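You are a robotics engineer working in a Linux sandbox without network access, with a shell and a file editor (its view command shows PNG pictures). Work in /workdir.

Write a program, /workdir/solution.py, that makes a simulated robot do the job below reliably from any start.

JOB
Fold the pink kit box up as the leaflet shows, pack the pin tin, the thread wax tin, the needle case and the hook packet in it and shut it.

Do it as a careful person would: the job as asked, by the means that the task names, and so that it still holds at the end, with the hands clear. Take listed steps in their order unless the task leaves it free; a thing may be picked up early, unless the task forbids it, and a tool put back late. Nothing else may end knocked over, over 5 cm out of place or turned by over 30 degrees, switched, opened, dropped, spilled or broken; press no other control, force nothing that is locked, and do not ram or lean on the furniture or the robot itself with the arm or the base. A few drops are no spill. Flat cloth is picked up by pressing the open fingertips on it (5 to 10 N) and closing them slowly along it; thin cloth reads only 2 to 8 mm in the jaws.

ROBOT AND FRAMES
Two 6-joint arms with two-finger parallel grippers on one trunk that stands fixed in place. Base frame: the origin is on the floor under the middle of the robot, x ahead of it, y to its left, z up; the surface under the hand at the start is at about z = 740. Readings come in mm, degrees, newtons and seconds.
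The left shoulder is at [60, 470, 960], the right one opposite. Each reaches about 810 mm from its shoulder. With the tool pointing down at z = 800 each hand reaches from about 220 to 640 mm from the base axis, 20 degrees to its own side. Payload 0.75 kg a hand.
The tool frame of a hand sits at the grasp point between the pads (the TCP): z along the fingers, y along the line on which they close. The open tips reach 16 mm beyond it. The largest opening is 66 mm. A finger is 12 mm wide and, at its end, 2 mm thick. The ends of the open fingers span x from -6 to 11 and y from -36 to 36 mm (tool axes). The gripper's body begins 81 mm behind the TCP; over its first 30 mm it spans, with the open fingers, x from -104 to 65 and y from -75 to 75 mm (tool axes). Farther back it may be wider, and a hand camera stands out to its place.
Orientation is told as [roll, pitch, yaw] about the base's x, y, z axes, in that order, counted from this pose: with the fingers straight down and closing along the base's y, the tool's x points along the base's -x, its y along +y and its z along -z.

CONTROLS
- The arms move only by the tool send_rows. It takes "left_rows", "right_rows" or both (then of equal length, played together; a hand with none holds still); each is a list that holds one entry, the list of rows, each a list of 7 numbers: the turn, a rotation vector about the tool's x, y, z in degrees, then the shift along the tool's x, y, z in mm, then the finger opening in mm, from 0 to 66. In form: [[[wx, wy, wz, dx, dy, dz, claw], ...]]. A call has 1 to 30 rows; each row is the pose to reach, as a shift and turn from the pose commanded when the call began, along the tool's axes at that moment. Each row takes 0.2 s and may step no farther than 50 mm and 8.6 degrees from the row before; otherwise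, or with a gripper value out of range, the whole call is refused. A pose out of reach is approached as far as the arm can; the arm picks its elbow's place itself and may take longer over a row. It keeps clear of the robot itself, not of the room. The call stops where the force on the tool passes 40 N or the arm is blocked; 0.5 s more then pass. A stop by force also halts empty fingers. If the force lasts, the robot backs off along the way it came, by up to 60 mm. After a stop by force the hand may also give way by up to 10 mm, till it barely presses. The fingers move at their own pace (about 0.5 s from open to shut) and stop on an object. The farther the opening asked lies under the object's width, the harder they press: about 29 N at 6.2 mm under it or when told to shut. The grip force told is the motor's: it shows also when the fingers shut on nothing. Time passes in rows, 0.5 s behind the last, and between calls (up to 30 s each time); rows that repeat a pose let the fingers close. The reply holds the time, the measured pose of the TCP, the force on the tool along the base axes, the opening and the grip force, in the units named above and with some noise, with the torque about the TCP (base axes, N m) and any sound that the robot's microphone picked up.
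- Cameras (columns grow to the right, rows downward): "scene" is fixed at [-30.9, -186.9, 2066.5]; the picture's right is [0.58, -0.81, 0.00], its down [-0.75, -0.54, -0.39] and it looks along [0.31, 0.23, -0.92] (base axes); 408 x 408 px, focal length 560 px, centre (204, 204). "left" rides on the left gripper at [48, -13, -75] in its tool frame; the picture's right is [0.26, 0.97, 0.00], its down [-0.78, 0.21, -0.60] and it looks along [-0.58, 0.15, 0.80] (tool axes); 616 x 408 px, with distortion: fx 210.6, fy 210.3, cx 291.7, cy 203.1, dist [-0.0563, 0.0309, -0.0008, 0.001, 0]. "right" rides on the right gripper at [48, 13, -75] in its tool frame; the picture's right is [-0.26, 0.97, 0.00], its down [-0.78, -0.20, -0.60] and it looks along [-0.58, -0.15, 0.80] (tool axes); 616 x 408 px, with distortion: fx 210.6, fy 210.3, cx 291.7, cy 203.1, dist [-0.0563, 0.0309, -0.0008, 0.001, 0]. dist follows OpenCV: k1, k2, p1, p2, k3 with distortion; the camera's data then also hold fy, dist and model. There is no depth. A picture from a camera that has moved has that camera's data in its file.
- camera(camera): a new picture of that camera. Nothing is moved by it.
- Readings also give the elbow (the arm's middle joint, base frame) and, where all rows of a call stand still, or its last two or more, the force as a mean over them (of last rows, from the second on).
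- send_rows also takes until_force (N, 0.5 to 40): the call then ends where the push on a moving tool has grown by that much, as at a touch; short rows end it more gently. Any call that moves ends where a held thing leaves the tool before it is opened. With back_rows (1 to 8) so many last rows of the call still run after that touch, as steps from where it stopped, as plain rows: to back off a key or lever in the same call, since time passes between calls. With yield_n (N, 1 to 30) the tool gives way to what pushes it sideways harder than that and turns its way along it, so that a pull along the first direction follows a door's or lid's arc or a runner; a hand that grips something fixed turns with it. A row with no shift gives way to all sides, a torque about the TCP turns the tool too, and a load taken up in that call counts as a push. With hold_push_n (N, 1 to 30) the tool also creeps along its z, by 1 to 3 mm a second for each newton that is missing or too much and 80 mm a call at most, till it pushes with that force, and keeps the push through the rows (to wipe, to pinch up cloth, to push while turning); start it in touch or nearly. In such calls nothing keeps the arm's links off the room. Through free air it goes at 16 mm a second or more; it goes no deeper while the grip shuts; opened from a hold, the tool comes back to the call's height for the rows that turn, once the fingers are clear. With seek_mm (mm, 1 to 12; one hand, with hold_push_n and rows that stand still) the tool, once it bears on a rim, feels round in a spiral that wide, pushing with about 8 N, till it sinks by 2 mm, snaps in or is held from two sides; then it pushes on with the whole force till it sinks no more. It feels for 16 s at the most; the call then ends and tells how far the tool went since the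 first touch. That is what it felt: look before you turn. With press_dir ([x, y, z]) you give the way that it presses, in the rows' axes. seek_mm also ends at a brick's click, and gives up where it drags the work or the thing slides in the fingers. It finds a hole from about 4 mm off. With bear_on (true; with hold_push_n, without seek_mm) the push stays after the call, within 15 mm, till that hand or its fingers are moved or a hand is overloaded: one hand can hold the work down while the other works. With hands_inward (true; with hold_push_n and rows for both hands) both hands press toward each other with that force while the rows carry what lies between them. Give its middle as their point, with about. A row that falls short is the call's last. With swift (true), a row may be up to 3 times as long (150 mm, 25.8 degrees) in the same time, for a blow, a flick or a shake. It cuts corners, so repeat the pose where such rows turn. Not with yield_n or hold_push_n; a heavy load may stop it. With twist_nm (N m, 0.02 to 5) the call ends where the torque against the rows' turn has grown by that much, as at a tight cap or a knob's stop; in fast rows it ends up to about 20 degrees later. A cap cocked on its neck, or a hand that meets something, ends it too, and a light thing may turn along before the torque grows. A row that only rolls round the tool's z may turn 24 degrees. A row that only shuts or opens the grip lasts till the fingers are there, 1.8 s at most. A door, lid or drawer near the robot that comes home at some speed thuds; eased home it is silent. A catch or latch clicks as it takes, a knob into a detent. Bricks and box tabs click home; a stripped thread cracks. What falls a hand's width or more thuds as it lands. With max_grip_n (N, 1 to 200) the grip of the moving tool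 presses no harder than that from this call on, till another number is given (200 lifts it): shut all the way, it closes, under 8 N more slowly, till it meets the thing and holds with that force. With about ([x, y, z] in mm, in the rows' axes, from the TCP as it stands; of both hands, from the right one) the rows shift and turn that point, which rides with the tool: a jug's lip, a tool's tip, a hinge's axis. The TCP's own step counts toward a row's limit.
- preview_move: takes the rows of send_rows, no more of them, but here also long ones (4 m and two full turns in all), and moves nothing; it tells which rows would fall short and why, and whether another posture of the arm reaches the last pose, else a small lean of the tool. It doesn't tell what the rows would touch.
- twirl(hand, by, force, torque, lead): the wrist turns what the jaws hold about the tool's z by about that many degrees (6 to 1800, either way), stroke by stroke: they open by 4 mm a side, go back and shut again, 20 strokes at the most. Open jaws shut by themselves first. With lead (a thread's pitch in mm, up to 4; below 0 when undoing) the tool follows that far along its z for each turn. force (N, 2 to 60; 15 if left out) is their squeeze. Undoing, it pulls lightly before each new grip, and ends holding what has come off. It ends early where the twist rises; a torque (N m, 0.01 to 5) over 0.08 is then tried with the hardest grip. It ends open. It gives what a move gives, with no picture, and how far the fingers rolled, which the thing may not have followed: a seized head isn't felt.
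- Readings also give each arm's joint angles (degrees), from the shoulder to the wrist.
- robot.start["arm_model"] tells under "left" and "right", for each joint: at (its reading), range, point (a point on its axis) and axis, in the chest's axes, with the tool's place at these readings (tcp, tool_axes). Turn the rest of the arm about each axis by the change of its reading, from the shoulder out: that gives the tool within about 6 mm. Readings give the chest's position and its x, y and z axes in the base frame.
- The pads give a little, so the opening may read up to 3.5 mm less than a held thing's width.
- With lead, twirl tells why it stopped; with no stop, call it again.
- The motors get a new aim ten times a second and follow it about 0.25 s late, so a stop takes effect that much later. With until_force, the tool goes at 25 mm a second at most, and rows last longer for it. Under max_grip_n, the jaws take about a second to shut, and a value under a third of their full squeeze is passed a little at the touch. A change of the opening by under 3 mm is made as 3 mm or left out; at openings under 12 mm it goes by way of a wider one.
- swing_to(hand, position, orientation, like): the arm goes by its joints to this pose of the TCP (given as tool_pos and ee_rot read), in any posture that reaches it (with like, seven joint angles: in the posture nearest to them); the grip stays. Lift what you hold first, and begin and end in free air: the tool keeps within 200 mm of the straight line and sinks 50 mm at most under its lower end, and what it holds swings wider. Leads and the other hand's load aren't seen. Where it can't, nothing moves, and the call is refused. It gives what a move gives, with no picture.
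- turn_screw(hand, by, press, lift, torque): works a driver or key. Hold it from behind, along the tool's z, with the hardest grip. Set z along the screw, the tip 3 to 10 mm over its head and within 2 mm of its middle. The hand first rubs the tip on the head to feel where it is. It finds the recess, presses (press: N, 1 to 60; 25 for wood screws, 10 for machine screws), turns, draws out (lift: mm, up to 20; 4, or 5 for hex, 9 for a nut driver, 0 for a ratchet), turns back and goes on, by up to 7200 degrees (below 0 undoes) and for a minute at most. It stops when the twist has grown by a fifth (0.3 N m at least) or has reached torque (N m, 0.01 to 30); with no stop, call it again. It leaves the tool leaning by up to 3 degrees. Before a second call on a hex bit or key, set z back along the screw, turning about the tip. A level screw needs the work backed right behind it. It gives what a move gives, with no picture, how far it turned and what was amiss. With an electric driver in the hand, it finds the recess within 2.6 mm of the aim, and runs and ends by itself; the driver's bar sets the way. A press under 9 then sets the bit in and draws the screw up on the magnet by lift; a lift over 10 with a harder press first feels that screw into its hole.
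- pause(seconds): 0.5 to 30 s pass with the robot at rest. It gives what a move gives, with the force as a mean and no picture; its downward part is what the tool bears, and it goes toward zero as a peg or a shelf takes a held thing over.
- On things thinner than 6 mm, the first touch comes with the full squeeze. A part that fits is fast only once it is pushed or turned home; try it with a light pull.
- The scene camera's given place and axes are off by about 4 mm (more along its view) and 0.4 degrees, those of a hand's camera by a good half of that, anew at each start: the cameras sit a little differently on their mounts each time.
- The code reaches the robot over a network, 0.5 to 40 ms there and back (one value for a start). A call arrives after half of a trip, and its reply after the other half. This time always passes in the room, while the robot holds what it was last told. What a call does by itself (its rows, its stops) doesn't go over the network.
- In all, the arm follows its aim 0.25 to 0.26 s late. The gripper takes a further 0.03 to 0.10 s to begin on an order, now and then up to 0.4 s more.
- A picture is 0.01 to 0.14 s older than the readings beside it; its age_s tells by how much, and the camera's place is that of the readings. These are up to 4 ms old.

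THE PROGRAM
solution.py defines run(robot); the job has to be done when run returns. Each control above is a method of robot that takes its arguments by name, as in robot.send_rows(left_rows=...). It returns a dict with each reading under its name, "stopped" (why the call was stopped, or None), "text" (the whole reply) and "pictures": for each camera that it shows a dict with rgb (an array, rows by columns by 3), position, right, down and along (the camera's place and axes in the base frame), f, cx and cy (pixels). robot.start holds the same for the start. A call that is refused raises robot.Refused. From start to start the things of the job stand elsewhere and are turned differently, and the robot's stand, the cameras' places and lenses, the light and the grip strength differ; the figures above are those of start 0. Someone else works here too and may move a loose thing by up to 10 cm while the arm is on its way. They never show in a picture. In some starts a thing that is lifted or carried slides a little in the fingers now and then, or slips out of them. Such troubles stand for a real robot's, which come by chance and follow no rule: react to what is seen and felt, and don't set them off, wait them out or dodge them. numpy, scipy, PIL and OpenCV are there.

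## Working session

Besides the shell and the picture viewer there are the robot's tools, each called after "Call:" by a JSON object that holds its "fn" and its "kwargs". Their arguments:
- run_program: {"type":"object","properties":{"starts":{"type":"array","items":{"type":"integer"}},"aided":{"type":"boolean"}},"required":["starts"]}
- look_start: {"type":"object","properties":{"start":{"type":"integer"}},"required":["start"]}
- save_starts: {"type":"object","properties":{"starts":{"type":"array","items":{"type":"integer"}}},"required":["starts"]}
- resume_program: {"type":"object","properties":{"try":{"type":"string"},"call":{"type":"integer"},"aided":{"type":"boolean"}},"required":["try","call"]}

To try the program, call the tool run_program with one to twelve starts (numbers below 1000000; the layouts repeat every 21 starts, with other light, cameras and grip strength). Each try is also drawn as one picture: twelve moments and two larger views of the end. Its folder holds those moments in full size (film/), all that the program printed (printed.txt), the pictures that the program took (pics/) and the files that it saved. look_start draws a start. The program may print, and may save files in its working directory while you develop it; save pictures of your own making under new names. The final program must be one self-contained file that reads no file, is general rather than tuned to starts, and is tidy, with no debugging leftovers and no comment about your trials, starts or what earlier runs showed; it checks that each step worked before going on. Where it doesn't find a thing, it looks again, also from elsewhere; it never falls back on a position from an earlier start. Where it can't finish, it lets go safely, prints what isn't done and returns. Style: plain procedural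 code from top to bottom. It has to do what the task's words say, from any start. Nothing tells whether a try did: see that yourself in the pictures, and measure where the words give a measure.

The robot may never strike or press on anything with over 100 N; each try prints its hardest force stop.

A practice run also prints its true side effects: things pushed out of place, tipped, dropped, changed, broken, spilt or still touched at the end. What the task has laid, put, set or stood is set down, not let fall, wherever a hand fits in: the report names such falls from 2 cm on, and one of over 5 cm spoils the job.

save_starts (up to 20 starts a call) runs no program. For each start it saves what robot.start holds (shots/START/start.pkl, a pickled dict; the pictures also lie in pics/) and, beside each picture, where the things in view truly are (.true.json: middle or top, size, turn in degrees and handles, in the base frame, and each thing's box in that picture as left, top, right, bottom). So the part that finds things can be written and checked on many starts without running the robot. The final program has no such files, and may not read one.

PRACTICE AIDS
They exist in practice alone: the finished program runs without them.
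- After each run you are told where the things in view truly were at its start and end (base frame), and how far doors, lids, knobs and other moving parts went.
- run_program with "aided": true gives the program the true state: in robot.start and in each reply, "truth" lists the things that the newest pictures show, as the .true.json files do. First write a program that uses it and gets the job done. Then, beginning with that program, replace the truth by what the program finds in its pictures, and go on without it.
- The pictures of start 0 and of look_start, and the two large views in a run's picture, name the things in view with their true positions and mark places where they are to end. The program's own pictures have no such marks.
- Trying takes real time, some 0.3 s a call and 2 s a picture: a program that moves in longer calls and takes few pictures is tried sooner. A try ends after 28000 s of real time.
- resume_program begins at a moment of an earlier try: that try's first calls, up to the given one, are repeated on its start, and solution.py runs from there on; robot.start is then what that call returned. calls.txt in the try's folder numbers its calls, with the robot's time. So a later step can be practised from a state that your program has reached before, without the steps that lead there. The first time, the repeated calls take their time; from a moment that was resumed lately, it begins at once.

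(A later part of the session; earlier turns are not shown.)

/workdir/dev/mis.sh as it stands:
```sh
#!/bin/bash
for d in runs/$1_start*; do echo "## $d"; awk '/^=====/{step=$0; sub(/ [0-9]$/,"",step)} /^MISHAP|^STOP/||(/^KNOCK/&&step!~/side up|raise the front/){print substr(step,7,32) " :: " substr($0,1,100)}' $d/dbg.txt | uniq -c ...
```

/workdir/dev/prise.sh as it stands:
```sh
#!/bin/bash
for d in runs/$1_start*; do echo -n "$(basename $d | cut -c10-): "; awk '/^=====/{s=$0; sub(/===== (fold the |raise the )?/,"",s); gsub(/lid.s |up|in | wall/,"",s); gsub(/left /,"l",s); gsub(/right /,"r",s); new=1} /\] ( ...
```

Call:
{"fn": "run_program", "kwargs": {"starts": [46,55,63,64,65,67,69,70,75,77], "aided": true}}

```text
start 46: the program ran to its end; ended at 1167 s after 587 calls; force stops 0; side effects: none; picture: runs/083_start46/film.png
truly, at the start (base frame, mm): pink kit box middle [392.0, -108.0, 741.0], turned -177.0 degrees; pin tin middle [544.0, 319.0, 757.0], turned -87.0 degrees; pink kit box inside top [392.0, -109.0, 743.0], turned -177.0 degrees; thread wax tin middle [548.0, 239.0, 757.0], turned -87.0 degrees; needle case middle [471.0, 275.0, 757.0], turned -83.0 degrees; hook packet middle [398.0, 271.0, 757.0], turned -92.0 degrees; pink kit box front wall middle [386.0, -12.0, 741.0], turned to -0.0 degrees (shut 90.0, open 0.0); pink kit box wall top middle [385.0, 15.0, 741.0], turned to -0.0 degrees (shut 90.0, open 0.0); pink kit box inner wall middle [383.0, 42.0, 741.0], turned to -0.0 degrees (shut 90.0, open 0.0); pink kit box right front ear middle [266.0, -17.0, 741.0], turned to -0.0 degrees (shut 90.0, open 0.0); pink kit box right side middle [271.0, -115.0, 741.0], turned to 0.0 degrees (shut 90.0, open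 0.0); pink kit box left front ear middle [507.0, -4.0, 741.0], turned to -0.0 degrees (shut 90.0, open 0.0); pink kit box back wall middle [397.0, -203.0, 741.0], turned to -0.0 degrees (shut 90.0, open 0.0); pink kit box left side middle [512.0, -101.0, 741.0], turned to 0.0 degrees (shut 90.0, open 0.0); pink kit box right back ear middle [277.0, -210.0, 741.0], turned to 0.0 degrees (shut 90.0, open 0.0); notions board middle [476.0, 275.0, 744.0], turned -87.0 degrees
truly, at the end (base frame, mm): pink kit box middle [368.0, 36.0, 741.0], turned -122.0 degrees; pink kit box inside top [369.0, 35.0, 743.0], turned -122.0 degrees; notions board middle [476.0, 275.0, 744.0], turned -87.0 degrees; pink kit box wall top middle [310.0, 72.0, 790.0], turned to 88.6 degrees (shut 90.0, open 0.0); pink kit box left side middle [418.0, 118.0, 766.0], turned to 90.6 degrees (shut 90.0, open 0.0); pink kit box front wall middle [307.0, 74.0, 766.0], turned to 89.4 degrees (shut 90.0, open 0.0); pink kit box inner wall middle [313.0, 70.0, 766.0], turned to 90.5 degrees (shut 90.0, open 0.0); pink kit box lid flap middle [317.0, 68.0, 764.0], turned to 84.6 degrees (shut 90.0, open 0.0); pink kit box right side middle [318.0, -46.0, 766.0], turned to 91.6 degrees (shut 90.0, open 0.0); pink kit box lid middle [374.0, 32.0, 786.0], turned to 95.0 degrees (shut 90.0, open 0.0)
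truly, parts that move: pink kit box front wall turns from 90 (shut) to 0 (open) degrees: -0 at the start, -2.7 to 90.6 on the way, 89.4 at the end; pink kit box wall top turns from 90 (shut) to 0 (open) degrees: -0 at the start, -0 to 90 on the way, 88.6 at the end; pink kit box inner wall turns from 90 (shut) to 0 (open) degrees: -0 at the start, -0 to 138.8 on the way, 90.5 at the end; pink kit box right front ear turns from 90 (shut) to 0 (open) degrees: -0 at the start, -12.5 to 141.7 on the way, 89.6 at the end; pink kit box right side turns from 90 (shut) to 0 (open) degrees: 0 at the start, 0 to 140.5 on the way, 91.6 at the end; pink kit box left front ear turns from 90 (shut) to 0 (open) degrees: -0 at the start, -2.3 to 141.4 on the way, 89.6 at the end; pink kit box back wall turns from 90 (shut) to 0 (open) degrees: -0 at the start, -0.6 to 90.7 on the way, 87.6 at the end; pink kit box left side turns from 90 (shut) to 0 (open) degrees: 0 at the start, 0 to 135.5 on the way, 90.6 at the end
The box is folded, packed and shut.

start 55: the program ran to its end; ended at 1271 s after 647 calls; force stops 0; side effects: none; picture: runs/083_start55/film.png
truly, at the start (base frame, mm): pink kit box middle [432.0, -75.0, 741.0], turned 12.0 degrees; pin tin middle [533.0, 375.0, 757.0], turned -85.0 degrees; pink kit box inside top [432.0, -73.0, 743.0], turned 12.0 degrees; thread wax tin middle [540.0, 296.0, 757.0], turned -85.0 degrees; needle case middle [462.0, 328.0, 757.0], turned -81.0 degrees; hook packet middle [389.0, 322.0, 757.0], turned -90.0 degrees; pink kit box left back ear middle [294.0, -7.0, 741.0], turned to 0.0 degrees (shut 90.0, open 0.0); pink kit box back wall middle [412.0, 19.0, 741.0], turned to -0.0 degrees (shut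 90.0, open 0.0); pink kit box left side middle [314.0, -100.0, 741.0], turned to 0.0 degrees (shut 90.0, open 0.0); pink kit box left lid wing middle [285.0, 87.0, 741.0], turned to 0.0 degrees (shut 90.0, open 0.0); pink kit box lid middle [393.0, 108.0, 741.0], turned to 0.0 degrees (shut 90.0, open 0.0); pink kit box left front ear middle [335.0, -195.0, 741.0], turned to -0.0 degrees (shut 90.0, open 0.0); pink kit box front wall middle [452.0, -168.0, 741.0], turned to -0.0 degrees (shut 90.0, open 0.0); pink kit box right back ear middle [530.0, 44.0, 741.0], turned to 0.0 degrees (shut 90.0, open 0.0); notions board middle [467.0, 329.0, 744.0], turned -85.0 degrees; pink kit box wall top middle [458.0, -195.0, 741.0], turned to -0.0 degrees (shut 90.0, open 0.0)
truly, at the end (base frame, mm): pink kit box inside top [361.0, 32.0, 743.0], turned -121.0 degrees; notions board middle [467.0, 329.0, 744.0], turned -85.0 degrees; pink kit box wall top middle [301.0, 69.0, 789.0], turned to 90.8 degrees (shut 90.0, open 0.0); pink kit box left side middle [410.0, 115.0, 766.0], turned to 91.0 degrees (shut 90.0, open 0.0); pink kit box front wall middle [298.0, 71.0, 766.0], turned to 89.4 degrees (shut 90.0, open 0.0); pink kit box inner wall middle [304.0, 67.0, 766.0], turned to 88.3 degrees (shut 90.0, open 0.0); pink kit box lid flap middle [308.0, 65.0, 765.0], turned to 85.0 degrees (shut 90.0, open 0.0); pink kit box right side middle [309.0, -49.0, 766.0], turned to 89.7 degrees (shut 90.0, open 0.0); pink kit box right lid wing middle [316.0, -46.0, 769.0], turned to 95.0 degrees (shut 90.0, open 0.0); pink kit box lid middle [365.0, 30.0, 787.0], turned to 94.7 degrees (shut 90.0, open 0.0)
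truly, parts that move: pink kit box left back ear turns from 90 (shut) to 0 (open) degrees: 0 at the start, -18.6 to 147.7 on the way, 87.2 at the end; pink kit box back wall turns from 90 (shut) to 0 (open) degrees: -0 at the start, -1.7 to 90.7 on the way, 87.5 at the end; pink kit box left side turns from 90 (shut) to 0 (open) degrees: 0 at the start, 0 to 142.9 on the way, 91 at the end; pink kit box left lid wing turns from 90 (shut) to 0 (open) degrees: 0 at the start, 0 to 165.1 on the way, 96.1 at the end; pink kit box lid turns from 90 (shut) to 0 (open) degrees: 0 at the start, -0.2 to 94.7 on the way, 94.7 at the end; pink kit box left front ear turns from 90 (shut) to 0 (open) degrees: -0 at the start, -18.6 to 141.6 on the way, 89.6 at the end; pink kit box front wall turns from 90 (shut) to 0 (open) degrees: -0 at the start, -0 to 90.6 on the way, 89.4 at the end; pink kit box right back ear turns from 90 (shut) to 0 (open) degrees: 0 at the start, -1.9 to 144 on the way, 89.4 at the end
The box is folded, packed and shut.

start 63: the program ran to its end; ended at 1089 s after 557 calls; force stops 0; side effects: none; picture: runs/083_start63/film.png
truly, at the start (base frame, mm): pink kit box middle [385.0, -101.0, 741.0], turned 22.0 degrees; pin tin middle [511.0, 339.0, 757.0], turned -87.0 degrees; pink kit box inside top [384.0, -99.0, 743.0], turned 22.0 degrees; thread wax tin middle [516.0, 259.0, 757.0], turned -87.0 degrees; needle case middle [439.0, 295.0, 757.0], turned -83.0 degrees; hook packet middle [366.0, 290.0, 757.0], turned -92.0 degrees; pink kit box back wall middle [349.0, -12.0, 741.0], turned to -0.0 degrees (shut 90.0, open 0.0); pink kit box left back ear middle [237.0, -58.0, 741.0], turned to 0.0 degrees (shut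 90.0, open 0.0); pink kit box left side middle [273.0, -146.0, 741.0], turned to 0.0 degrees (shut 90.0, open 0.0); notions board middle [444.0, 295.0, 744.0], turned -87.0 degrees; pink kit box lid middle [315.0, 72.0, 741.0], turned to 0.0 degrees (shut 90.0, open 0.0); pink kit box front wall middle [421.0, -189.0, 741.0], turned to -0.0 degrees (shut 90.0, open 0.0); pink kit box right back ear middle [460.0, 33.0, 741.0], turned to 0.0 degrees (shut 90.0, open 0.0); pink kit box right side middle [497.0, -55.0, 741.0], turned to 0.0 degrees (shut 90.0, open 0.0); pink kit box left lid wing middle [211.0, 33.0, 741.0], turned to 0.0 degrees (shut 90.0, open 0.0); pink kit box wall top middle [431.0, -215.0, 741.0], turned to -0.0 degrees (shut 90.0, open 0.0)
truly, at the end (base frame, mm): pink kit box middle [364.0, 31.0, 741.0], turned -121.0 degrees; pin tin middle [358.0, 70.0, 752.0], turned -117.0 degrees; pink kit box inside top [365.0, 30.0, 743.0], turned -121.0 degrees; thread wax tin middle [320.0, 17.0, 752.0], turned -118.0 degrees; notions board middle [444.0, 295.0, 744.0], turned -87.0 degrees; pink kit box wall top middle [305.0, 66.0, 790.0], turned to 86.8 degrees (shut 90.0, open 0.0); pink kit box left side middle [413.0, 114.0, 766.0], turned to 90.8 degrees (shut 90.0, open 0.0); pink kit box front wall middle [302.0, 68.0, 766.0], turned to 89.4 degrees (shut 90.0, open 0.0); pink kit box inner wall middle [308.0, 64.0, 766.0], turned to 92.3 degrees (shut 90.0, open 0.0); pink kit box lid flap middle [312.0, 62.0, 768.0], turned to 86.3 degrees (shut 90.0, open 0.0); pink kit box right lid wing middle [321.0, -50.0, 770.0], turned to 92.3 degrees (shut 90.0, open 0.0); pink kit box right side middle [314.0, -52.0, 766.0], turned to 89.6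 degrees (shut 90.0, open 0.0); pink kit box lid middle [370.0, 27.0, 789.0], turned to 93.4 degrees (shut 90.0, open 0.0)
truly, parts that move: pink kit box back wall turns from 90 (shut) to 0 (open) degrees: -0 at the start, -1.2 to 90.6 on the way, 87.4 at the end; pink kit box left back ear turns from 90 (shut) to 0 (open) degrees: 0 at the start, -13.7 to 146.8 on the way, 89.5 at the end; pink kit box left side turns from 90 (shut) to 0 (open) degrees: 0 at the start, 0 to 141.1 on the way, 90.8 at the end; pink kit box lid turns from 90 (shut) to 0 (open) degrees: 0 at the start, -0.2 to 93.4 on the way, 93.4 at the end; pink kit box front wall turns from 90 (shut) to 0 (open) degrees: -0 at the start, -0 to 90.6 on the way, 89.4 at the end; pink kit box right back ear turns from 90 (shut) to 0 (open) degrees: 0 at the start, -6.2 to 143.1 on the way, 89.4 at the end; pink kit box right side turns from 90 (shut) to 0 (open) degrees: 0 at the start, 0 to 137.5 on the way, 89.6 at the end; pink kit box left lid wing turns from 90 (shut) to 0 (open) degrees: 0 at the start, 0 to 163.1 on the way, 94.6 at the end
The box is folded, packed and shut.

start 64: the program ran to its end; ended at 1026 s after 513 calls; force stops 0; side effects: none; picture: runs/083_start64/film.png
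truly, at the start (base frame, mm): pink kit box middle [359.0, -128.0, 741.0], turned 3.0 degrees; pin tin middle [521.0, 308.0, 757.0], turned -95.0 degrees; pink kit box inside top [359.0, -126.0, 743.0], turned 3.0 degrees; thread wax tin middle [514.0, 228.0, 757.0], turned -95.0 degrees; needle case middle [443.0, 275.0, 757.0], turned -91.0 degrees; hook packet middle [370.0, 281.0, 757.0], turned -100.0 degrees; pink kit box left back ear middle [234.0, -39.0, 741.0], turned to 0.0 degrees (shut 90.0, open 0.0); pink kit box back wall middle [354.0, -32.0, 741.0], turned to -0.0 degrees (shut 90.0, open 0.0); pink kit box left lid wing middle [239.0, 55.0, 741.0], turned to 0.0 degrees (shut 90.0, open 0.0); pink kit box left side middle [239.0, -134.0, 741.0], turned to 0.0 degrees (shut 90.0, open 0.0); pink kit box lid middle [349.0, 58.0, 741.0], turned to 0.0 degrees (shut 90.0, open 0.0); pink kit box lid flap middle [344.0, 144.0, 741.0], turned to 0.0 degrees (shut 90.0, open 0.0); notions board middle [448.0, 274.0, 744.0], turned -95.0 degrees; pink kit box right back ear middle [474.0, -26.0, 741.0], turned to 0.0 degrees (shut 90.0, open 0.0); pink kit box left front ear middle [244.0, -232.0, 741.0], turned to -0.0 degrees (shut 90.0, open 0.0); pink kit box right lid wing middle [459.0, 67.0, 741.0], turned to 0.0 degrees (shut 90.0, open 0.0)
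truly, at the end (base frame, mm): pink kit box inside top [368.0, 28.0, 743.0], turned -122.0 degrees; notions board middle [448.0, 274.0, 744.0], turned -95.0 degrees; pink kit box wall top middle [308.0, 64.0, 790.0], turned to 86.4 degrees (shut 90.0, open 0.0); pink kit box left side middle [417.0, 110.0, 766.0], turned to 91.3 degrees (shut 90.0, open 0.0); pink kit box front wall middle [305.0, 66.0, 766.0], turned to 89.4 degrees (shut 90.0, open 0.0); pink kit box inner wall middle [311.0, 62.0, 766.0], turned to 92.7 degrees (shut 90.0, open 0.0); pink kit box lid flap middle [315.0, 60.0, 765.0], turned to 85.1 degrees (shut 90.0, open 0.0); pink kit box right side middle [316.0, -54.0, 766.0], turned to 89.7 degrees (shut 90.0, open 0.0); pink kit box right lid wing middle [323.0, -51.0, 769.0], turned to 95.7 degrees (shut 90.0, open 0.0); pink kit box lid middle [372.0, 25.0, 787.0], turned to 94.6 degrees (shut 90.0, open 0.0)
truly, parts that move: pink kit box left back ear turns from 90 (shut) to 0 (open) degrees: 0 at the start, -14.4 to 149.2 on the way, 87.7 at the end; pink kit box back wall turns from 90 (shut) to 0 (open) degrees: -0 at the start, -1.4 to 90.6 on the way, 87.5 at the end; pink kit box left lid wing turns from 90 (shut) to 0 (open) degrees: 0 at the start, 0 to 162.1 on the way, 94.1 at the end; pink kit box left side turns from 90 (shut) to 0 (open) degrees: 0 at the start, 0 to 141.4 on the way, 91.3 at the end; pink kit box lid turns from 90 (shut) to 0 (open) degrees: 0 at the start, -0.1 to 94.6 on the way, 94.6 at the end; pink kit box lid flap turns from 90 (shut) to 0 (open) degrees: 0 at the start, 0 to 115.8 on the way, 85.1 at the end; pink kit box right back ear turns from 90 (shut) to 0 (open) degrees: 0 at the start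, -7.5 to 140.7 on the way, 89.4 at the end; pink kit box left front ear turns from 90 (shut) to 0 (open) degrees: -0 at the start, -14.4 to 142 on the way, 89.6 at the end
The box is folded, packed and shut.

start 65: the program ran to its end; ended at 1186 s after 606 calls; force stops 0; side effects: none; picture: runs/083_start65/film.png
truly, at the start (base frame, mm): pink kit box middle [396.0, -115.0, 741.0], turned -163.0 degrees; pin tin middle [516.0, 344.0, 757.0], turned -71.0 degrees; pink kit box inside top [397.0, -116.0, 743.0], turned -163.0 degrees; thread wax tin middle [542.0, 268.0, 757.0], turned -71.0 degrees; needle case middle [458.0, 282.0, 757.0], turned -67.0 degrees; hook packet middle [389.0, 258.0, 757.0], turned -76.0 degrees; pink kit box front wall middle [368.0, -23.0, 741.0], turned to -0.0 degrees (shut 90.0, open 0.0); pink kit box wall top middle [360.0, 3.0, 741.0], turned to -0.0 degrees (shut 90.0, open 0.0); pink kit box inner wall middle [352.0, 29.0, 741.0], turned to -0.0 degrees (shut 90.0, open 0.0); pink kit box right front ear middle [252.0, -57.0, 741.0], turned to -0.0 degrees (shut 90.0, open 0.0); pink kit box right side middle [281.0, -150.0, 741.0], turned to 0.0 degrees (shut 90.0, open 0.0); pink kit box left front ear middle [482.0, 14.0, 741.0], turned to -0.0 degrees (shut 90.0, open 0.0); pink kit box left side middle [511.0, -79.0, 741.0], turned to 0.0 degrees (shut 90.0, open 0.0); pink kit box back wall middle [424.0, -206.0, 741.0], turned to -0.0 degrees (shut 90.0, open 0.0); pink kit box right back ear middle [309.0, -241.0, 741.0], turned to 0.0 degrees (shut 90.0, open 0.0); pink kit box left back ear middle [539.0, -170.0, 741.0], turned to 0.0 degrees (shut 90.0, open 0.0)
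truly, at the end (base frame, mm): pink kit box inside top [363.0, 36.0, 743.0], turned -121.0 degrees; notions board middle [462.0, 283.0, 744.0], turned -71.0 degrees; pink kit box wall top middle [303.0, 71.0, 790.0], turned to 87.8 degrees (shut 90.0, open 0.0); pink kit box left side middle [411.0, 119.0, 766.0], turned to 91.2 degrees (shut 90.0, open 0.0); pink kit box front wall middle [300.0, 73.0, 766.0], turned to 89.4 degrees (shut 90.0, open 0.0); pink kit box inner wall middle [306.0, 70.0, 766.0], turned to 91.4 degrees (shut 90.0, open 0.0); pink kit box lid flap middle [310.0, 67.0, 766.0], turned to 85.7 degrees (shut 90.0, open 0.0); pink kit box right lid wing middle [320.0, -44.0, 770.0], turned to 93.5 degrees (shut 90.0, open 0.0); pink kit box right side middle [313.0, -46.0, 766.0], turned to 91.6 degrees (shut 90.0, open 0.0); pink kit box lid middle [368.0, 33.0, 788.0], turned to 94.0 degrees (shut 90.0, open 0.0)
truly, parts that move: pink kit box front wall turns from 90 (shut) to 0 (open) degrees: -0 at the start, -2.8 to 90.8 on the way, 89.4 at the end; pink kit box wall top turns from 90 (shut) to 0 (open) degrees: -0 at the start, -0.1 to 89.3 on the way, 87.8 at the end; pink kit box inner wall turns from 90 (shut) to 0 (open) degrees: -0 at the start, -0 to 135.2 on the way, 91.4 at the end; pink kit box right front ear turns from 90 (shut) to 0 (open) degrees: -0 at the start, -12.9 to 142 on the way, 89.6 at the end; pink kit box right side turns from 90 (shut) to 0 (open) degrees: 0 at the start, 0 to 140.7 on the way, 91.6 at the end; pink kit box left front ear turns from 90 (shut) to 0 (open) degrees: -0 at the start, -1.4 to 141.3 on the way, 89.6 at the end; pink kit box left side turns from 90 (shut) to 0 (open) degrees: 0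 at the start, 0 to 134.9 on the way, 91.2 at the end; pink kit box back wall turns from 90 (shut) to 0 (open) degrees: -0 at the start, -1.4 to 91 on the way, 87.5 at the end
The box is folded, packed and shut.

start 67: the program ran to its end; ended at 1076 s after 533 calls; force stops 1, the hardest at 40 N; side effects: none; picture: runs/083_start67/film.png
truly, at the start (base frame, mm): pink kit box middle [392.0, -108.0, 741.0], turned -177.0 degrees; pin tin middle [544.0, 319.0, 757.0], turned -87.0 degrees; pink kit box inside top [392.0, -109.0, 743.0], turned -177.0 degrees; thread wax tin middle [548.0, 239.0, 757.0], turned -87.0 degrees; needle case middle [471.0, 275.0, 757.0], turned -83.0 degrees; hook packet middle [398.0, 271.0, 757.0], turned -92.0 degrees; pink kit box front wall middle [386.0, -12.0, 741.0], turned to -0.0 degrees (shut 90.0, open 0.0); pink kit box wall top middle [385.0, 15.0, 741.0], turned to -0.0 degrees (shut 90.0, open 0.0); pink kit box inner wall middle [383.0, 42.0, 741.0], turned to -0.0 degrees (shut 90.0, open 0.0); pink kit box right front ear middle [266.0, -17.0, 741.0], turned to -0.0 degrees (shut 90.0, open 0.0); pink kit box right side middle [271.0, -115.0, 741.0], turned to 0.0 degrees (shut 90.0, open 0.0); pink kit box left front ear middle [507.0, -4.0, 741.0], turned to -0.0 degrees (shut 90.0, open 0.0); pink kit box left side middle [512.0, -101.0, 741.0], turned to 0.0 degrees (shut 90.0, open 0.0); pink kit box back wall middle [397.0, -203.0, 741.0], turned to -0.0 degrees (shut 90.0, open 0.0); pink kit box right back ear middle [277.0, -210.0, 741.0], turned to 0.0 degrees (shut 90.0, open 0.0); pink kit box left back ear middle [518.0, -196.0, 741.0], turned to 0.0 degrees (shut 90.0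, open 0.0)
truly, at the end (base frame, mm): pink kit box middle [367.0, 37.0, 741.0], turned -121.0 degrees; pink kit box inside top [368.0, 36.0, 743.0], turned -121.0 degrees; notions board middle [476.0, 275.0, 744.0], turned -87.0 degrees; pink kit box wall top middle [308.0, 72.0, 790.0], turned to 89.6 degrees (shut 90.0, open 0.0); pink kit box left side middle [417.0, 119.0, 766.0], turned to 91.4 degrees (shut 90.0, open 0.0); pink kit box front wall middle [306.0, 74.0, 766.0], turned to 89.4 degrees (shut 90.0, open 0.0); pink kit box inner wall middle [312.0, 70.0, 766.0], turned to 89.6 degrees (shut 90.0, open 0.0); pink kit box lid flap middle [316.0, 68.0, 765.0], turned to 85.1 degrees (shut 90.0, open 0.0); pink kit box right side middle [317.0, -45.0, 766.0], turned to 91.3 degrees (shut 90.0, open 0.0); pink kit box lid middle [373.0, 33.0, 787.0], turned to 94.5 degrees (shut 90.0, open 0.0)
truly, parts that move: pink kit box front wall turns from 90 (shut) to 0 (open) degrees: -0 at the start, -1.7 to 90.6 on the way, 89.4 at the end; pink kit box wall top turns from 90 (shut) to 0 (open) degrees: -0 at the start, -0 to 90 on the way, 89.6 at the end; pink kit box inner wall turns from 90 (shut) to 0 (open) degrees: -0 at the start, -0 to 135.5 on the way, 89.6 at the end; pink kit box right front ear turns from 90 (shut) to 0 (open) degrees: -0 at the start, -13.1 to 141.9 on the way, 89.6 at the end; pink kit box right side turns from 90 (shut) to 0 (open) degrees: 0 at the start, 0 to 140.8 on the way, 91.3 at the end; pink kit box left front ear turns from 90 (shut) to 0 (open) degrees: -0 at the start, -2.4 to 141.1 on the way, 89.6 at the end; pink kit box left side turns from 90 (shut) to 0 (open) degrees: 0 at the start, 0 to 135.5 on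 the way, 91.4 at the end; pink kit box back wall turns from 90 (shut) to 0 (open) degrees: -0 at the start, -1.4 to 91.3 on the way, 87.5 at the end
The box is folded, packed and shut.

start 69: the program ran to its end; ended at 1090 s after 538 calls; force stops 0; side effects: none; picture: runs/083_start69/film.png
truly, at the start (base frame, mm): pink kit box middle [346.0, -118.0, 741.0], turned 162.0 degrees; pin tin middle [533.0, 315.0, 757.0], turned -92.0 degrees; pink kit box inside top [346.0, -120.0, 743.0], turned 162.0 degrees; thread wax tin middle [531.0, 235.0, 757.0], turned -92.0 degrees; needle case middle [457.0, 277.0, 757.0], turned -88.0 degrees; hook packet middle [384.0, 279.0, 757.0], turned -97.0 degrees; pink kit box front wall middle [376.0, -27.0, 741.0], turned to -0.0 degrees (shut 90.0, open 0.0); pink kit box wall top middle [385.0, -1.0, 741.0], turned to -0.0 degrees (shut 90.0, open 0.0); pink kit box inner wall middle [393.0, 24.0, 741.0], turned to -0.0 degrees (shut 90.0, open 0.0); notions board middle [462.0, 277.0, 744.0], turned -92.0 degrees; pink kit box right side middle [232.0, -80.0, 741.0], turned to -0.0 degrees (shut 90.0, open 0.0); pink kit box right front ear middle [262.0, 12.0, 741.0], turned to -0.0 degrees (shut 90.0, open 0.0); pink kit box back wall middle [316.0, -209.0, 741.0], turned to -0.0 degrees (shut 90.0, open 0.0); pink kit box left side middle [461.0, -156.0, 741.0], turned to 0.0 degrees (shut 90.0, open 0.0); pink kit box left front ear middle [491.0, -64.0, 741.0], turned to -0.0 degrees (shut 90.0, open 0.0); pink kit box right back ear middle [202.0, -171.0, 741.0], turned to 0.0 degrees (shut 90.0, open 0.0)
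truly, at the end (base frame, mm): pink kit box inside top [374.0, 31.0, 743.0], turned -121.0 degrees; notions board middle [462.0, 277.0, 744.0], turned -92.0 degrees; pink kit box wall top middle [314.0, 67.0, 790.0], turned to 88.9 degrees (shut 90.0, open 0.0); pink kit box left side middle [422.0, 115.0, 766.0], turned to 91.0 degrees (shut 90.0, open 0.0); pink kit box front wall middle [311.0, 69.0, 766.0], turned to 89.4 degrees (shut 90.0, open 0.0); pink kit box inner wall middle [317.0, 65.0, 766.0], turned to 90.2 degrees (shut 90.0, open 0.0); pink kit box lid flap middle [321.0, 63.0, 767.0], turned to 85.9 degrees (shut 90.0, open 0.0); pink kit box right lid wing middle [330.0, -48.0, 770.0], turned to 92.9 degrees (shut 90.0, open 0.0); pink kit box right side middle [324.0, -50.0, 766.0], turned to 91.6 degrees (shut 90.0, open 0.0); pink kit box lid middle [379.0, 29.0, 788.0], turned to 93.7 degrees (shut 90.0, open 0.0)
truly, parts that move: pink kit box front wall turns from 90 (shut) to 0 (open) degrees: -0 at the start, -3.3 to 90.9 on the way, 89.4 at the end; pink kit box wall top turns from 90 (shut) to 0 (open) degrees: -0 at the start, -0.1 to 90.2 on the way, 88.9 at the end; pink kit box inner wall turns from 90 (shut) to 0 (open) degrees: -0 at the start, -0 to 136.2 on the way, 90.2 at the end; pink kit box right side turns from 90 (shut) to 0 (open) degrees: -0 at the start, -0 to 140.1 on the way, 91.6 at the end; pink kit box right front ear turns from 90 (shut) to 0 (open) degrees: -0 at the start, -11.7 to 142.1 on the way, 89.6 at the end; pink kit box back wall turns from 90 (shut) to 0 (open) degrees: -0 at the start, -1.2 to 91 on the way, 87.5 at the end; pink kit box left side turns from 90 (shut) to 0 (open) degrees: 0 at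 the start, 0 to 137.6 on the way, 91 at the end; pink kit box left front ear turns from 90 (shut) to 0 (open) degrees: -0 at the start, -6.5 to 140.3 on the way, 89.6 at the end
The box is folded, packed and shut.

start 70: the program ran to its end; ended at 1021 s after 512 calls; force stops 0; side effects: none; picture: runs/083_start70/film.png
truly, at the start (base frame, mm): pink kit box middle [377.0, -102.0, 741.0], turned 12.0 degrees; pin tin middle [528.0, 326.0, 757.0], turned -95.0 degrees; pink kit box inside top [377.0, -100.0, 743.0], turned 12.0 degrees; thread wax tin middle [520.0, 246.0, 757.0], turned -95.0 degrees; needle case middle [449.0, 293.0, 757.0], turned -91.0 degrees; hook packet middle [377.0, 299.0, 757.0], turned -100.0 degrees; pink kit box left back ear middle [239.0, -34.0, 741.0], turned to 0.0 degrees (shut 90.0, open 0.0); pink kit box left side middle [259.0, -128.0, 741.0], turned to 0.0 degrees (shut 90.0, open 0.0); pink kit box back wall middle [357.0, -8.0, 741.0], turned to -0.0 degrees (shut 90.0, open 0.0); pink kit box left lid wing middle [229.0, 60.0, 741.0], turned to 0.0 degrees (shut 90.0, open 0.0); pink kit box lid middle [338.0, 80.0, 741.0], turned to 0.0 degrees (shut 90.0, open 0.0); pink kit box left front ear middle [280.0, -223.0, 741.0], turned to -0.0 degrees (shut 90.0, open 0.0); pink kit box front wall middle [397.0, -196.0, 741.0], turned to -0.0 degrees (shut 90.0, open 0.0); pink kit box right back ear middle [475.0, 17.0, 741.0], turned to 0.0 degrees (shut 90.0, open 0.0); pink kit box lid flap middle [319.0, 164.0, 741.0], turned to 0.0 degrees (shut 90.0, open 0.0); pink kit box wall top middle [403.0, -222.0, 741.0], turned to -0.0 degrees (shut 90.0, open 0.0)
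truly, at the end (base frame, mm): pink kit box middle [371.0, 37.0, 741.0], turned -120.0 degrees; pin tin middle [363.0, 76.0, 752.0], turned -126.0 degrees; pink kit box inside top [372.0, 36.0, 743.0], turned -120.0 degrees; thread wax tin middle [326.0, 23.0, 752.0], turned -125.0 degrees; notions board middle [454.0, 292.0, 744.0], turned -95.0 degrees; pink kit box wall top middle [312.0, 71.0, 790.0], turned to 87.7 degrees (shut 90.0, open 0.0); pink kit box left side middle [419.0, 119.0, 766.0], turned to 91.6 degrees (shut 90.0, open 0.0); pink kit box front wall middle [309.0, 73.0, 766.0], turned to 89.4 degrees (shut 90.0, open 0.0); pink kit box inner wall middle [315.0, 70.0, 766.0], turned to 91.4 degrees (shut 90.0, open 0.0); pink kit box lid flap middle [319.0, 67.0, 764.0], turned to 84.7 degrees (shut 90.0, open 0.0); pink kit box right side middle [322.0, -47.0, 766.0], turned to 89.7 degrees (shut 90.0, open 0.0); pink kit box right lid wing middle [329.0, -44.0, 768.0], turned to 95.4 degrees (shut 90.0, open 0.0); pink kit box lid middle [377.0, 33.0, 787.0], turned to 95.0 degrees (shut 90.0, open 0.0)
truly, parts that move: pink kit box left back ear turns from 90 (shut) to 0 (open) degrees: 0 at the start, -10.3 to 147.2 on the way, 89.5 at the end; pink kit box left side turns from 90 (shut) to 0 (open) degrees: 0 at the start, 0 to 139.5 on the way, 91.6 at the end; pink kit box back wall turns from 90 (shut) to 0 (open) degrees: -0 at the start, -1.3 to 90.6 on the way, 87.5 at the end; pink kit box left lid wing turns from 90 (shut) to 0 (open) degrees: 0 at the start, 0 to 159.8 on the way, 92.8 at the end; pink kit box lid turns from 90 (shut) to 0 (open) degrees: 0 at the start, -0.2 to 95 on the way, 95 at the end; pink kit box left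 front ear turns from 90 (shut) to 0 (open) degrees: -0 at the start, -10.4 to 142.1 on the way, 89.6 at the end; pink kit box front wall turns from 90 (shut) to 0 (open) degrees: -0 at the start, -0 to 90.7 on the way, 89.4 at the end; pink kit box right back ear turns from 90 (shut) to 0 (open) degrees: 0 at the start, -6.9 to 143.4 on the way, 89.4 at the end
The box is folded, packed and shut.

start 75: the program ran to its end; ended at 1074 s after 544 calls; force stops 0; side effects: none; picture: runs/083_start75/film.png
truly, at the start (base frame, mm): pink kit box middle [364.0, -96.0, 741.0], turned 25.0 degrees; pin tin middle [531.0, 312.0, 757.0], turned -103.0 degrees; pink kit box inside top [363.0, -94.0, 743.0], turned 25.0 degrees; thread wax tin middle [514.0, 234.0, 757.0], turned -103.0 degrees; needle case middle [449.0, 289.0, 757.0], turned -99.0 degrees; hook packet middle [378.0, 305.0, 757.0], turned -108.0 degrees; pink kit box back wall middle [323.0, -9.0, 741.0], turned to -0.0 degrees (shut 90.0, open 0.0); pink kit box left side middle [255.0, -147.0, 741.0], turned to 0.0 degrees (shut 90.0, open 0.0); pink kit box left back ear middle [215.0, -61.0, 741.0], turned to 0.0 degrees (shut 90.0, open 0.0); pink kit box front wall middle [404.0, -183.0, 741.0], turned to -0.0 degrees (shut 90.0, open 0.0); pink kit box right side middle [473.0, -45.0, 741.0], turned to 0.0 degrees (shut 90.0, open 0.0); pink kit box right back ear middle [433.0, 41.0, 741.0], turned to 0.0 degrees (shut 90.0, open 0.0); pink kit box wall top middle [416.0, -208.0, 741.0], turned to -0.0 degrees (shut 90.0, open 0.0); pink kit box lid middle [285.0, 73.0, 741.0], turned to -0.0 degrees (shut 90.0, open 0.0); pink kit box left front ear middle [296.0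, -235.0, 741.0], turned to -0.0 degrees (shut 90.0, open 0.0); pink kit box inner wall middle [427.0, -232.0, 741.0], turned to -0.0 degrees (shut 90.0, open 0.0)
truly, at the end (base frame, mm): pink kit box middle [363.0, 33.0, 741.0], turned -121.0 degrees; pink kit box inside top [365.0, 33.0, 743.0], turned -121.0 degrees; notions board middle [454.0, 288.0, 744.0], turned -103.0 degrees; pink kit box wall top middle [304.0, 68.0, 790.0], turned to 86.8 degrees (shut 90.0, open 0.0); pink kit box left side middle [412.0, 116.0, 766.0], turned to 91.3 degrees (shut 90.0, open 0.0); pink kit box front wall middle [302.0, 70.0, 766.0], turned to 89.4 degrees (shut 90.0, open 0.0); pink kit box inner wall middle [308.0, 66.0, 766.0], turned to 92.3 degrees (shut 90.0, open 0.0); pink kit box lid flap middle [312.0, 64.0, 766.0], turned to 85.5 degrees (shut 90.0, open 0.0); pink kit box right side middle [314.0, -50.0, 766.0], turned to 89.6 degrees (shut 90.0, open 0.0); pink kit box right lid wing middle [321.0, -47.0, 769.0], turned to 94.1 degrees (shut 90.0, open 0.0); pink kit box lid middle [369.0, 30.0, 788.0], turned to 94.2 degrees (shut 90.0, open 0.0)
truly, parts that move: pink kit box back wall turns from 90 (shut) to 0 (open) degrees: -0 at the start, -1.7 to 90.6 on the way, 87.5 at the end; pink kit box left side turns from 90 (shut) to 0 (open) degrees: 0 at the start, 0 to 144 on the way, 91.3 at the end; pink kit box left back ear turns from 90 (shut) to 0 (open) degrees: 0 at the start, -21.7 to 148.5 on the way, 89.5 at the end; pink kit box front wall turns from 90 (shut) to 0 (open) degrees: -0 at the start, -0.1 to 90.6 on the way, 89.4 at the end; pink kit box right side turns from 90 (shut) to 0 (open) degrees: 0 at the start, 0 to 136.9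 on the way, 89.6 at the end; pink kit box right back ear turns from 90 (shut) to 0 (open) degrees: 0 at the start, -5 to 140.6 on the way, 89.4 at the end; pink kit box wall top turns from 90 (shut) to 0 (open) degrees: -0 at the start, -0 to 89.3 on the way, 86.8 at the end; pink kit box lid turns from 90 (shut) to 0 (open) degrees: -0 at the start, -0.3 to 94.2 on the way, 94.2 at the end
The box is folded, packed and shut.

start 77: the program ran to its end; ended at 1493 s after 790 calls; force stops 0; side effects: none; picture: runs/083_start77/film.png
truly, at the start (base frame, mm): pink kit box middle [400.0, -66.0, 741.0], turned -165.0 degrees; pin tin middle [528.0, 294.0, 757.0], turned -94.0 degrees; pink kit box inside top [401.0, -67.0, 743.0], turned -165.0 degrees; thread wax tin middle [523.0, 214.0, 757.0], turned -94.0 degrees; needle case middle [451.0, 259.0, 757.0], turned -90.0 degrees; hook packet middle [378.0, 263.0, 757.0], turned -99.0 degrees; pink kit box front wall middle [376.0, 27.0, 741.0], turned to -0.0 degrees (shut 90.0, open 0.0); pink kit box right side middle [284.0, -97.0, 741.0], turned to 0.0 degrees (shut 90.0, open 0.0); pink kit box right front ear middle [259.0, -3.0, 741.0], turned to -0.0 degrees (shut 90.0, open 0.0); pink kit box wall top middle [368.0, 53.0, 741.0], turned to -0.0 degrees (shut 90.0, open 0.0); pink kit box inner wall middle [361.0, 79.0, 741.0], turned to -0.0 degrees (shut 90.0, open 0.0); pink kit box back wall middle [425.0, -158.0, 741.0], turned to -0.0 degrees (shut 90.0, open 0.0); pink kit box right back ear middle [309.0, -189.0, 741.0], turned to 0.0 degrees (shut 90.0, open 0.0); pink kit box left side middle [517.0, -34.0, 741.0], turned to 0.0 degrees (shut 90.0, open 0.0);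 notions board middle [456.0, 258.0, 744.0], turned -94.0 degrees; pink kit box left front ear middle [491.0, 60.0, 741.0], turned to -0.0 degrees (shut 90.0, open 0.0)
truly, at the end (base frame, mm): pink kit box inside top [365.0, 36.0, 743.0], turned -121.0 degrees; notions board middle [456.0, 258.0, 744.0], turned -94.0 degrees; pink kit box wall top middle [304.0, 72.0, 790.0], turned to 89.7 degrees (shut 90.0, open 0.0); pink kit box left side middle [413.0, 119.0, 766.0], turned to 89.6 degrees (shut 90.0, open 0.0); pink kit box front wall middle [302.0, 74.0, 766.0], turned to 89.4 degrees (shut 90.0, open 0.0); pink kit box inner wall middle [308.0, 70.0, 766.0], turned to 89.4 degrees (shut 90.0, open 0.0); pink kit box lid flap middle [312.0, 68.0, 767.0], turned to 86.1 degrees (shut 90.0, open 0.0); pink kit box right side middle [313.0, -46.0, 766.0], turned to 90.8 degrees (shut 90.0, open 0.0); pink kit box right lid wing middle [320.0, -43.0, 770.0], turned to 94.3 degrees (shut 90.0, open 0.0); pink kit box lid middle [369.0, 33.0, 788.0], turned to 93.6 degrees (shut 90.0, open 0.0)
truly, parts that move: pink kit box front wall turns from 90 (shut) to 0 (open) degrees: -0 at the start, -1.1 to 90.5 on the way, 89.4 at the end; pink kit box right side turns from 90 (shut) to 0 (open) degrees: 0 at the start, 0 to 139.8 on the way, 90.8 at the end; pink kit box right front ear turns from 90 (shut) to 0 (open) degrees: -0 at the start, -10.9 to 142.1 on the way, 89.6 at the end; pink kit box wall top turns from 90 (shut) to 0 (open) degrees: -0 at the start, -0 to 97.5 on the way, 89.7 at the end; pink kit box inner wall turns from 90 (shut) to 0 (open) degrees: -0 at the start, -0 to 109.6 on the way, 89.4 at the end; pink kit box back wall turns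 from 90 (shut) to 0 (open) degrees: -0 at the start, -0.9 to 90.7 on the way, 87.5 at the end; pink kit box right back ear turns from 90 (shut) to 0 (open) degrees: 0 at the start, -10.9 to 152.7 on the way, 89.5 at the end; pink kit box left side turns from 90 (shut) to 0 (open) degrees: 0 at the start, 0 to 136.8 on the way, 89.6 at the end
The box is folded, packed and shut.
```

```bash
cd /workdir && dev/prise.sh 083; dev/mis.sh 083 | grep -v "back wall up :: KNOCK"
```

```text
46:  |rside s21/1 16/6 p24/6 m8/0 |lside s21/1 13/2 27/7 p15/0 m16/0 |front s20/1 13/5 21/6 p28/8 m5/0 |flap  s10/0 17/6 18/6 20/8 p9/0 m8/0 s6/1 16/6 18/7 21/8 p13/0 m8/0 s3/0 17/6 19/8 24/9 p10/0 m8/0 |flap  s6/1 18/6 20/7 p8/0 m7/0 s7/0 15/6 17/6 22/9 p8/2 m9/3 |lwing s22/0 30/5 28/7 p35/7 m17/5 |rwing s20/1 20/6 p25/6 m9/3
55:  |lside s18/1 21/6 p17/7 m8/0 |rside s21/1 11/5 32/6 p28/5 |front s12/0 10/5 17/6 p7/0 s10/0 9/7 p16/5 m12/4 |flap  s19/0 18/6 21/8 p11/0 m13/0 s14/1 25/6 31/7 21/9 p21/7 m10/3 |lwing s23/0 30/5 38/8 p34/7 m19/7 |rwing s20/1 23/5 35/7 p32/8 m13/5
63:  |lside s14/1 11/6 16/6 p5/0 |rside s22/1 14/5 33/8 p26/5 |front s10/0 15/6 p8/0 s10/0 16/7 p9/2 |flap  s12/1 17/5 19/7 p24/7 s14/1 19/5 19/6 23/9 p17/4 m11/4 |lwing s21/0 18/7 p30/6 m15/5 |rwing s21/1 10/5 28/7 p23/7 m7/0
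64:  |lside s17/2 16/5 20/6 p18/7 m15/5 |rside s5/2 13/5 16/8 p26/5 |front s13/2 11/7 p12/3 |flap  s17/0 15/5 16/6 22/8 p18/6 |lwing s20/0 16/5 28/6 23/8 p38/8 m18/6 |rwing s18/1 33/6 p26/6 m11/4
65:  |rside s21/2 15/6 p23/6 m7/0 |lside s20/1 13/3 29/6 p28/6 |front s19/1 23/6 p15/2 m9/1 |flap  s9/0 14/0 17/1 13/0 18/0 p22/0 m22/0 s7/1 17/7 22/8 p4/0 |lwing s10/0 26/6 36/8 p35/8 m18/6 s15/0 34/7 p28/5 m9/2 |rwing s21/1 15/5 30/7 p32/7 m17/7
67:  |rside s12/0 10/5 32/6 p25/7 m8/2 |lside s22/1 10/3 31/7 p27/5 |front s18/1 14/6 p25/6 m9/3 |flap  s3/0 13/5 16/6 20/8 p7/0 m9/0 s9/0 17/6 18/8 p7/2 |lwing s23/0 21/6 p32/7 m13/4 |rwing s19/0 17/6 p30/6 m12/5
69:  |rside s18/1 16/7 p24/6 m9/3 |lside s23/1 18/3 30/5 34/8 p32/6 |front s17/1 15/5 28/7 p17/1 m7/2 |flap  s3/1 14/6 17/6 21/8 p6/0 m7/0 s15/1 21/6 25/7 23/9 p22/8 m5/0 s12/1 22/7 28/9 p10/3 m11/3 |lwing s20/0 25/6 p29/7 m12/4 |rwing s24/1 33/5 p28/6 m11/4
70:  |lside s11/0 13/4 20/7 p17/6 m13/5 |rside s22/1 12/4 29/6 p27/6 |front s11/0 11/5 24/6 p18/6 |flap  s17/2 25/4 23/5 22/7 p23/7 m20/7 |lwing s20/0 27/7 p35/7 m17/6 |rwing s22/1 11/3 32/6 p27/7 m15/6
75:  |lside s12/0 18/7 p17/7 m14/4 |rside s19/1 15/3 22/7 p27/6 |front s16/2 14/7 p16/5 |flap  s2/0 16/5 20/7 p6/0 s6/1 21/6 21/8 p9/3 m11/3 |lwing s16/0 11/4 35/8 p30/7 m10/3 |rwing s20/1 11/4 32/7 p30/7 m11/4
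77:  |rside s17/0 10/5 20/5 28/8 p27/7 m10/3 |lside s20/1 16/2 27/5 23/9 p30/6 |front s22/2 12/7 p23/7 m9/2 |flap  s7/1 16/6 20/8 p15/0 m8/0 s8/0 13/1 14/1 13/0 19/0 p20/0 m22/0 s2/0 16/1 14/1 14/0 36/0 |flap  s5/0 12/0 15/0 14/1 18/0 p17/0 m20/0 s4/1 16/6 21/8 p8/0 m7/0 s3/1 17/8 22/9 p14/0 m6/0 |flap  s7/1 15/5 20/7 p7/0 m8/0 s9/1 15/7 20/8 24/9 p3/0 s5/1 17/7 22/9 p7/2 |lwing s20/0 24/5 32/7 p38/8 m17/5 |rwing s20/1 21/6 p17/6 m12/4
## runs/083_start46
 1 bend the wall top over :: KNOCK [217] right front ear 81.6 -> 72.9
 1 fold the lid's flap in :: MISHAP the edge slips off the finger
## runs/083_start55
 1 fold the right back ear in :: MISHAP the box does not look as expected
## runs/083_start63
## runs/083_start64
## runs/083_start65
 1 pack the needle case :: MISHAP the needle case is not in the fingers
## runs/083_start67
 1 press the inner wall home :: MISHAP stopped in row 1 (left hand): the force on the tool passed its limit at 40 N (the readings ar
## runs/083_start69
## runs/083_start70
## runs/083_start75
 1 fold the right back ear in :: MISHAP the box does not look as expected
## runs/083_start77
 3 fold the lid's flap in :: MISHAP the arm fell short
 1 fold the lid's flap in :: MISHAP the edge slips off the finger
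```

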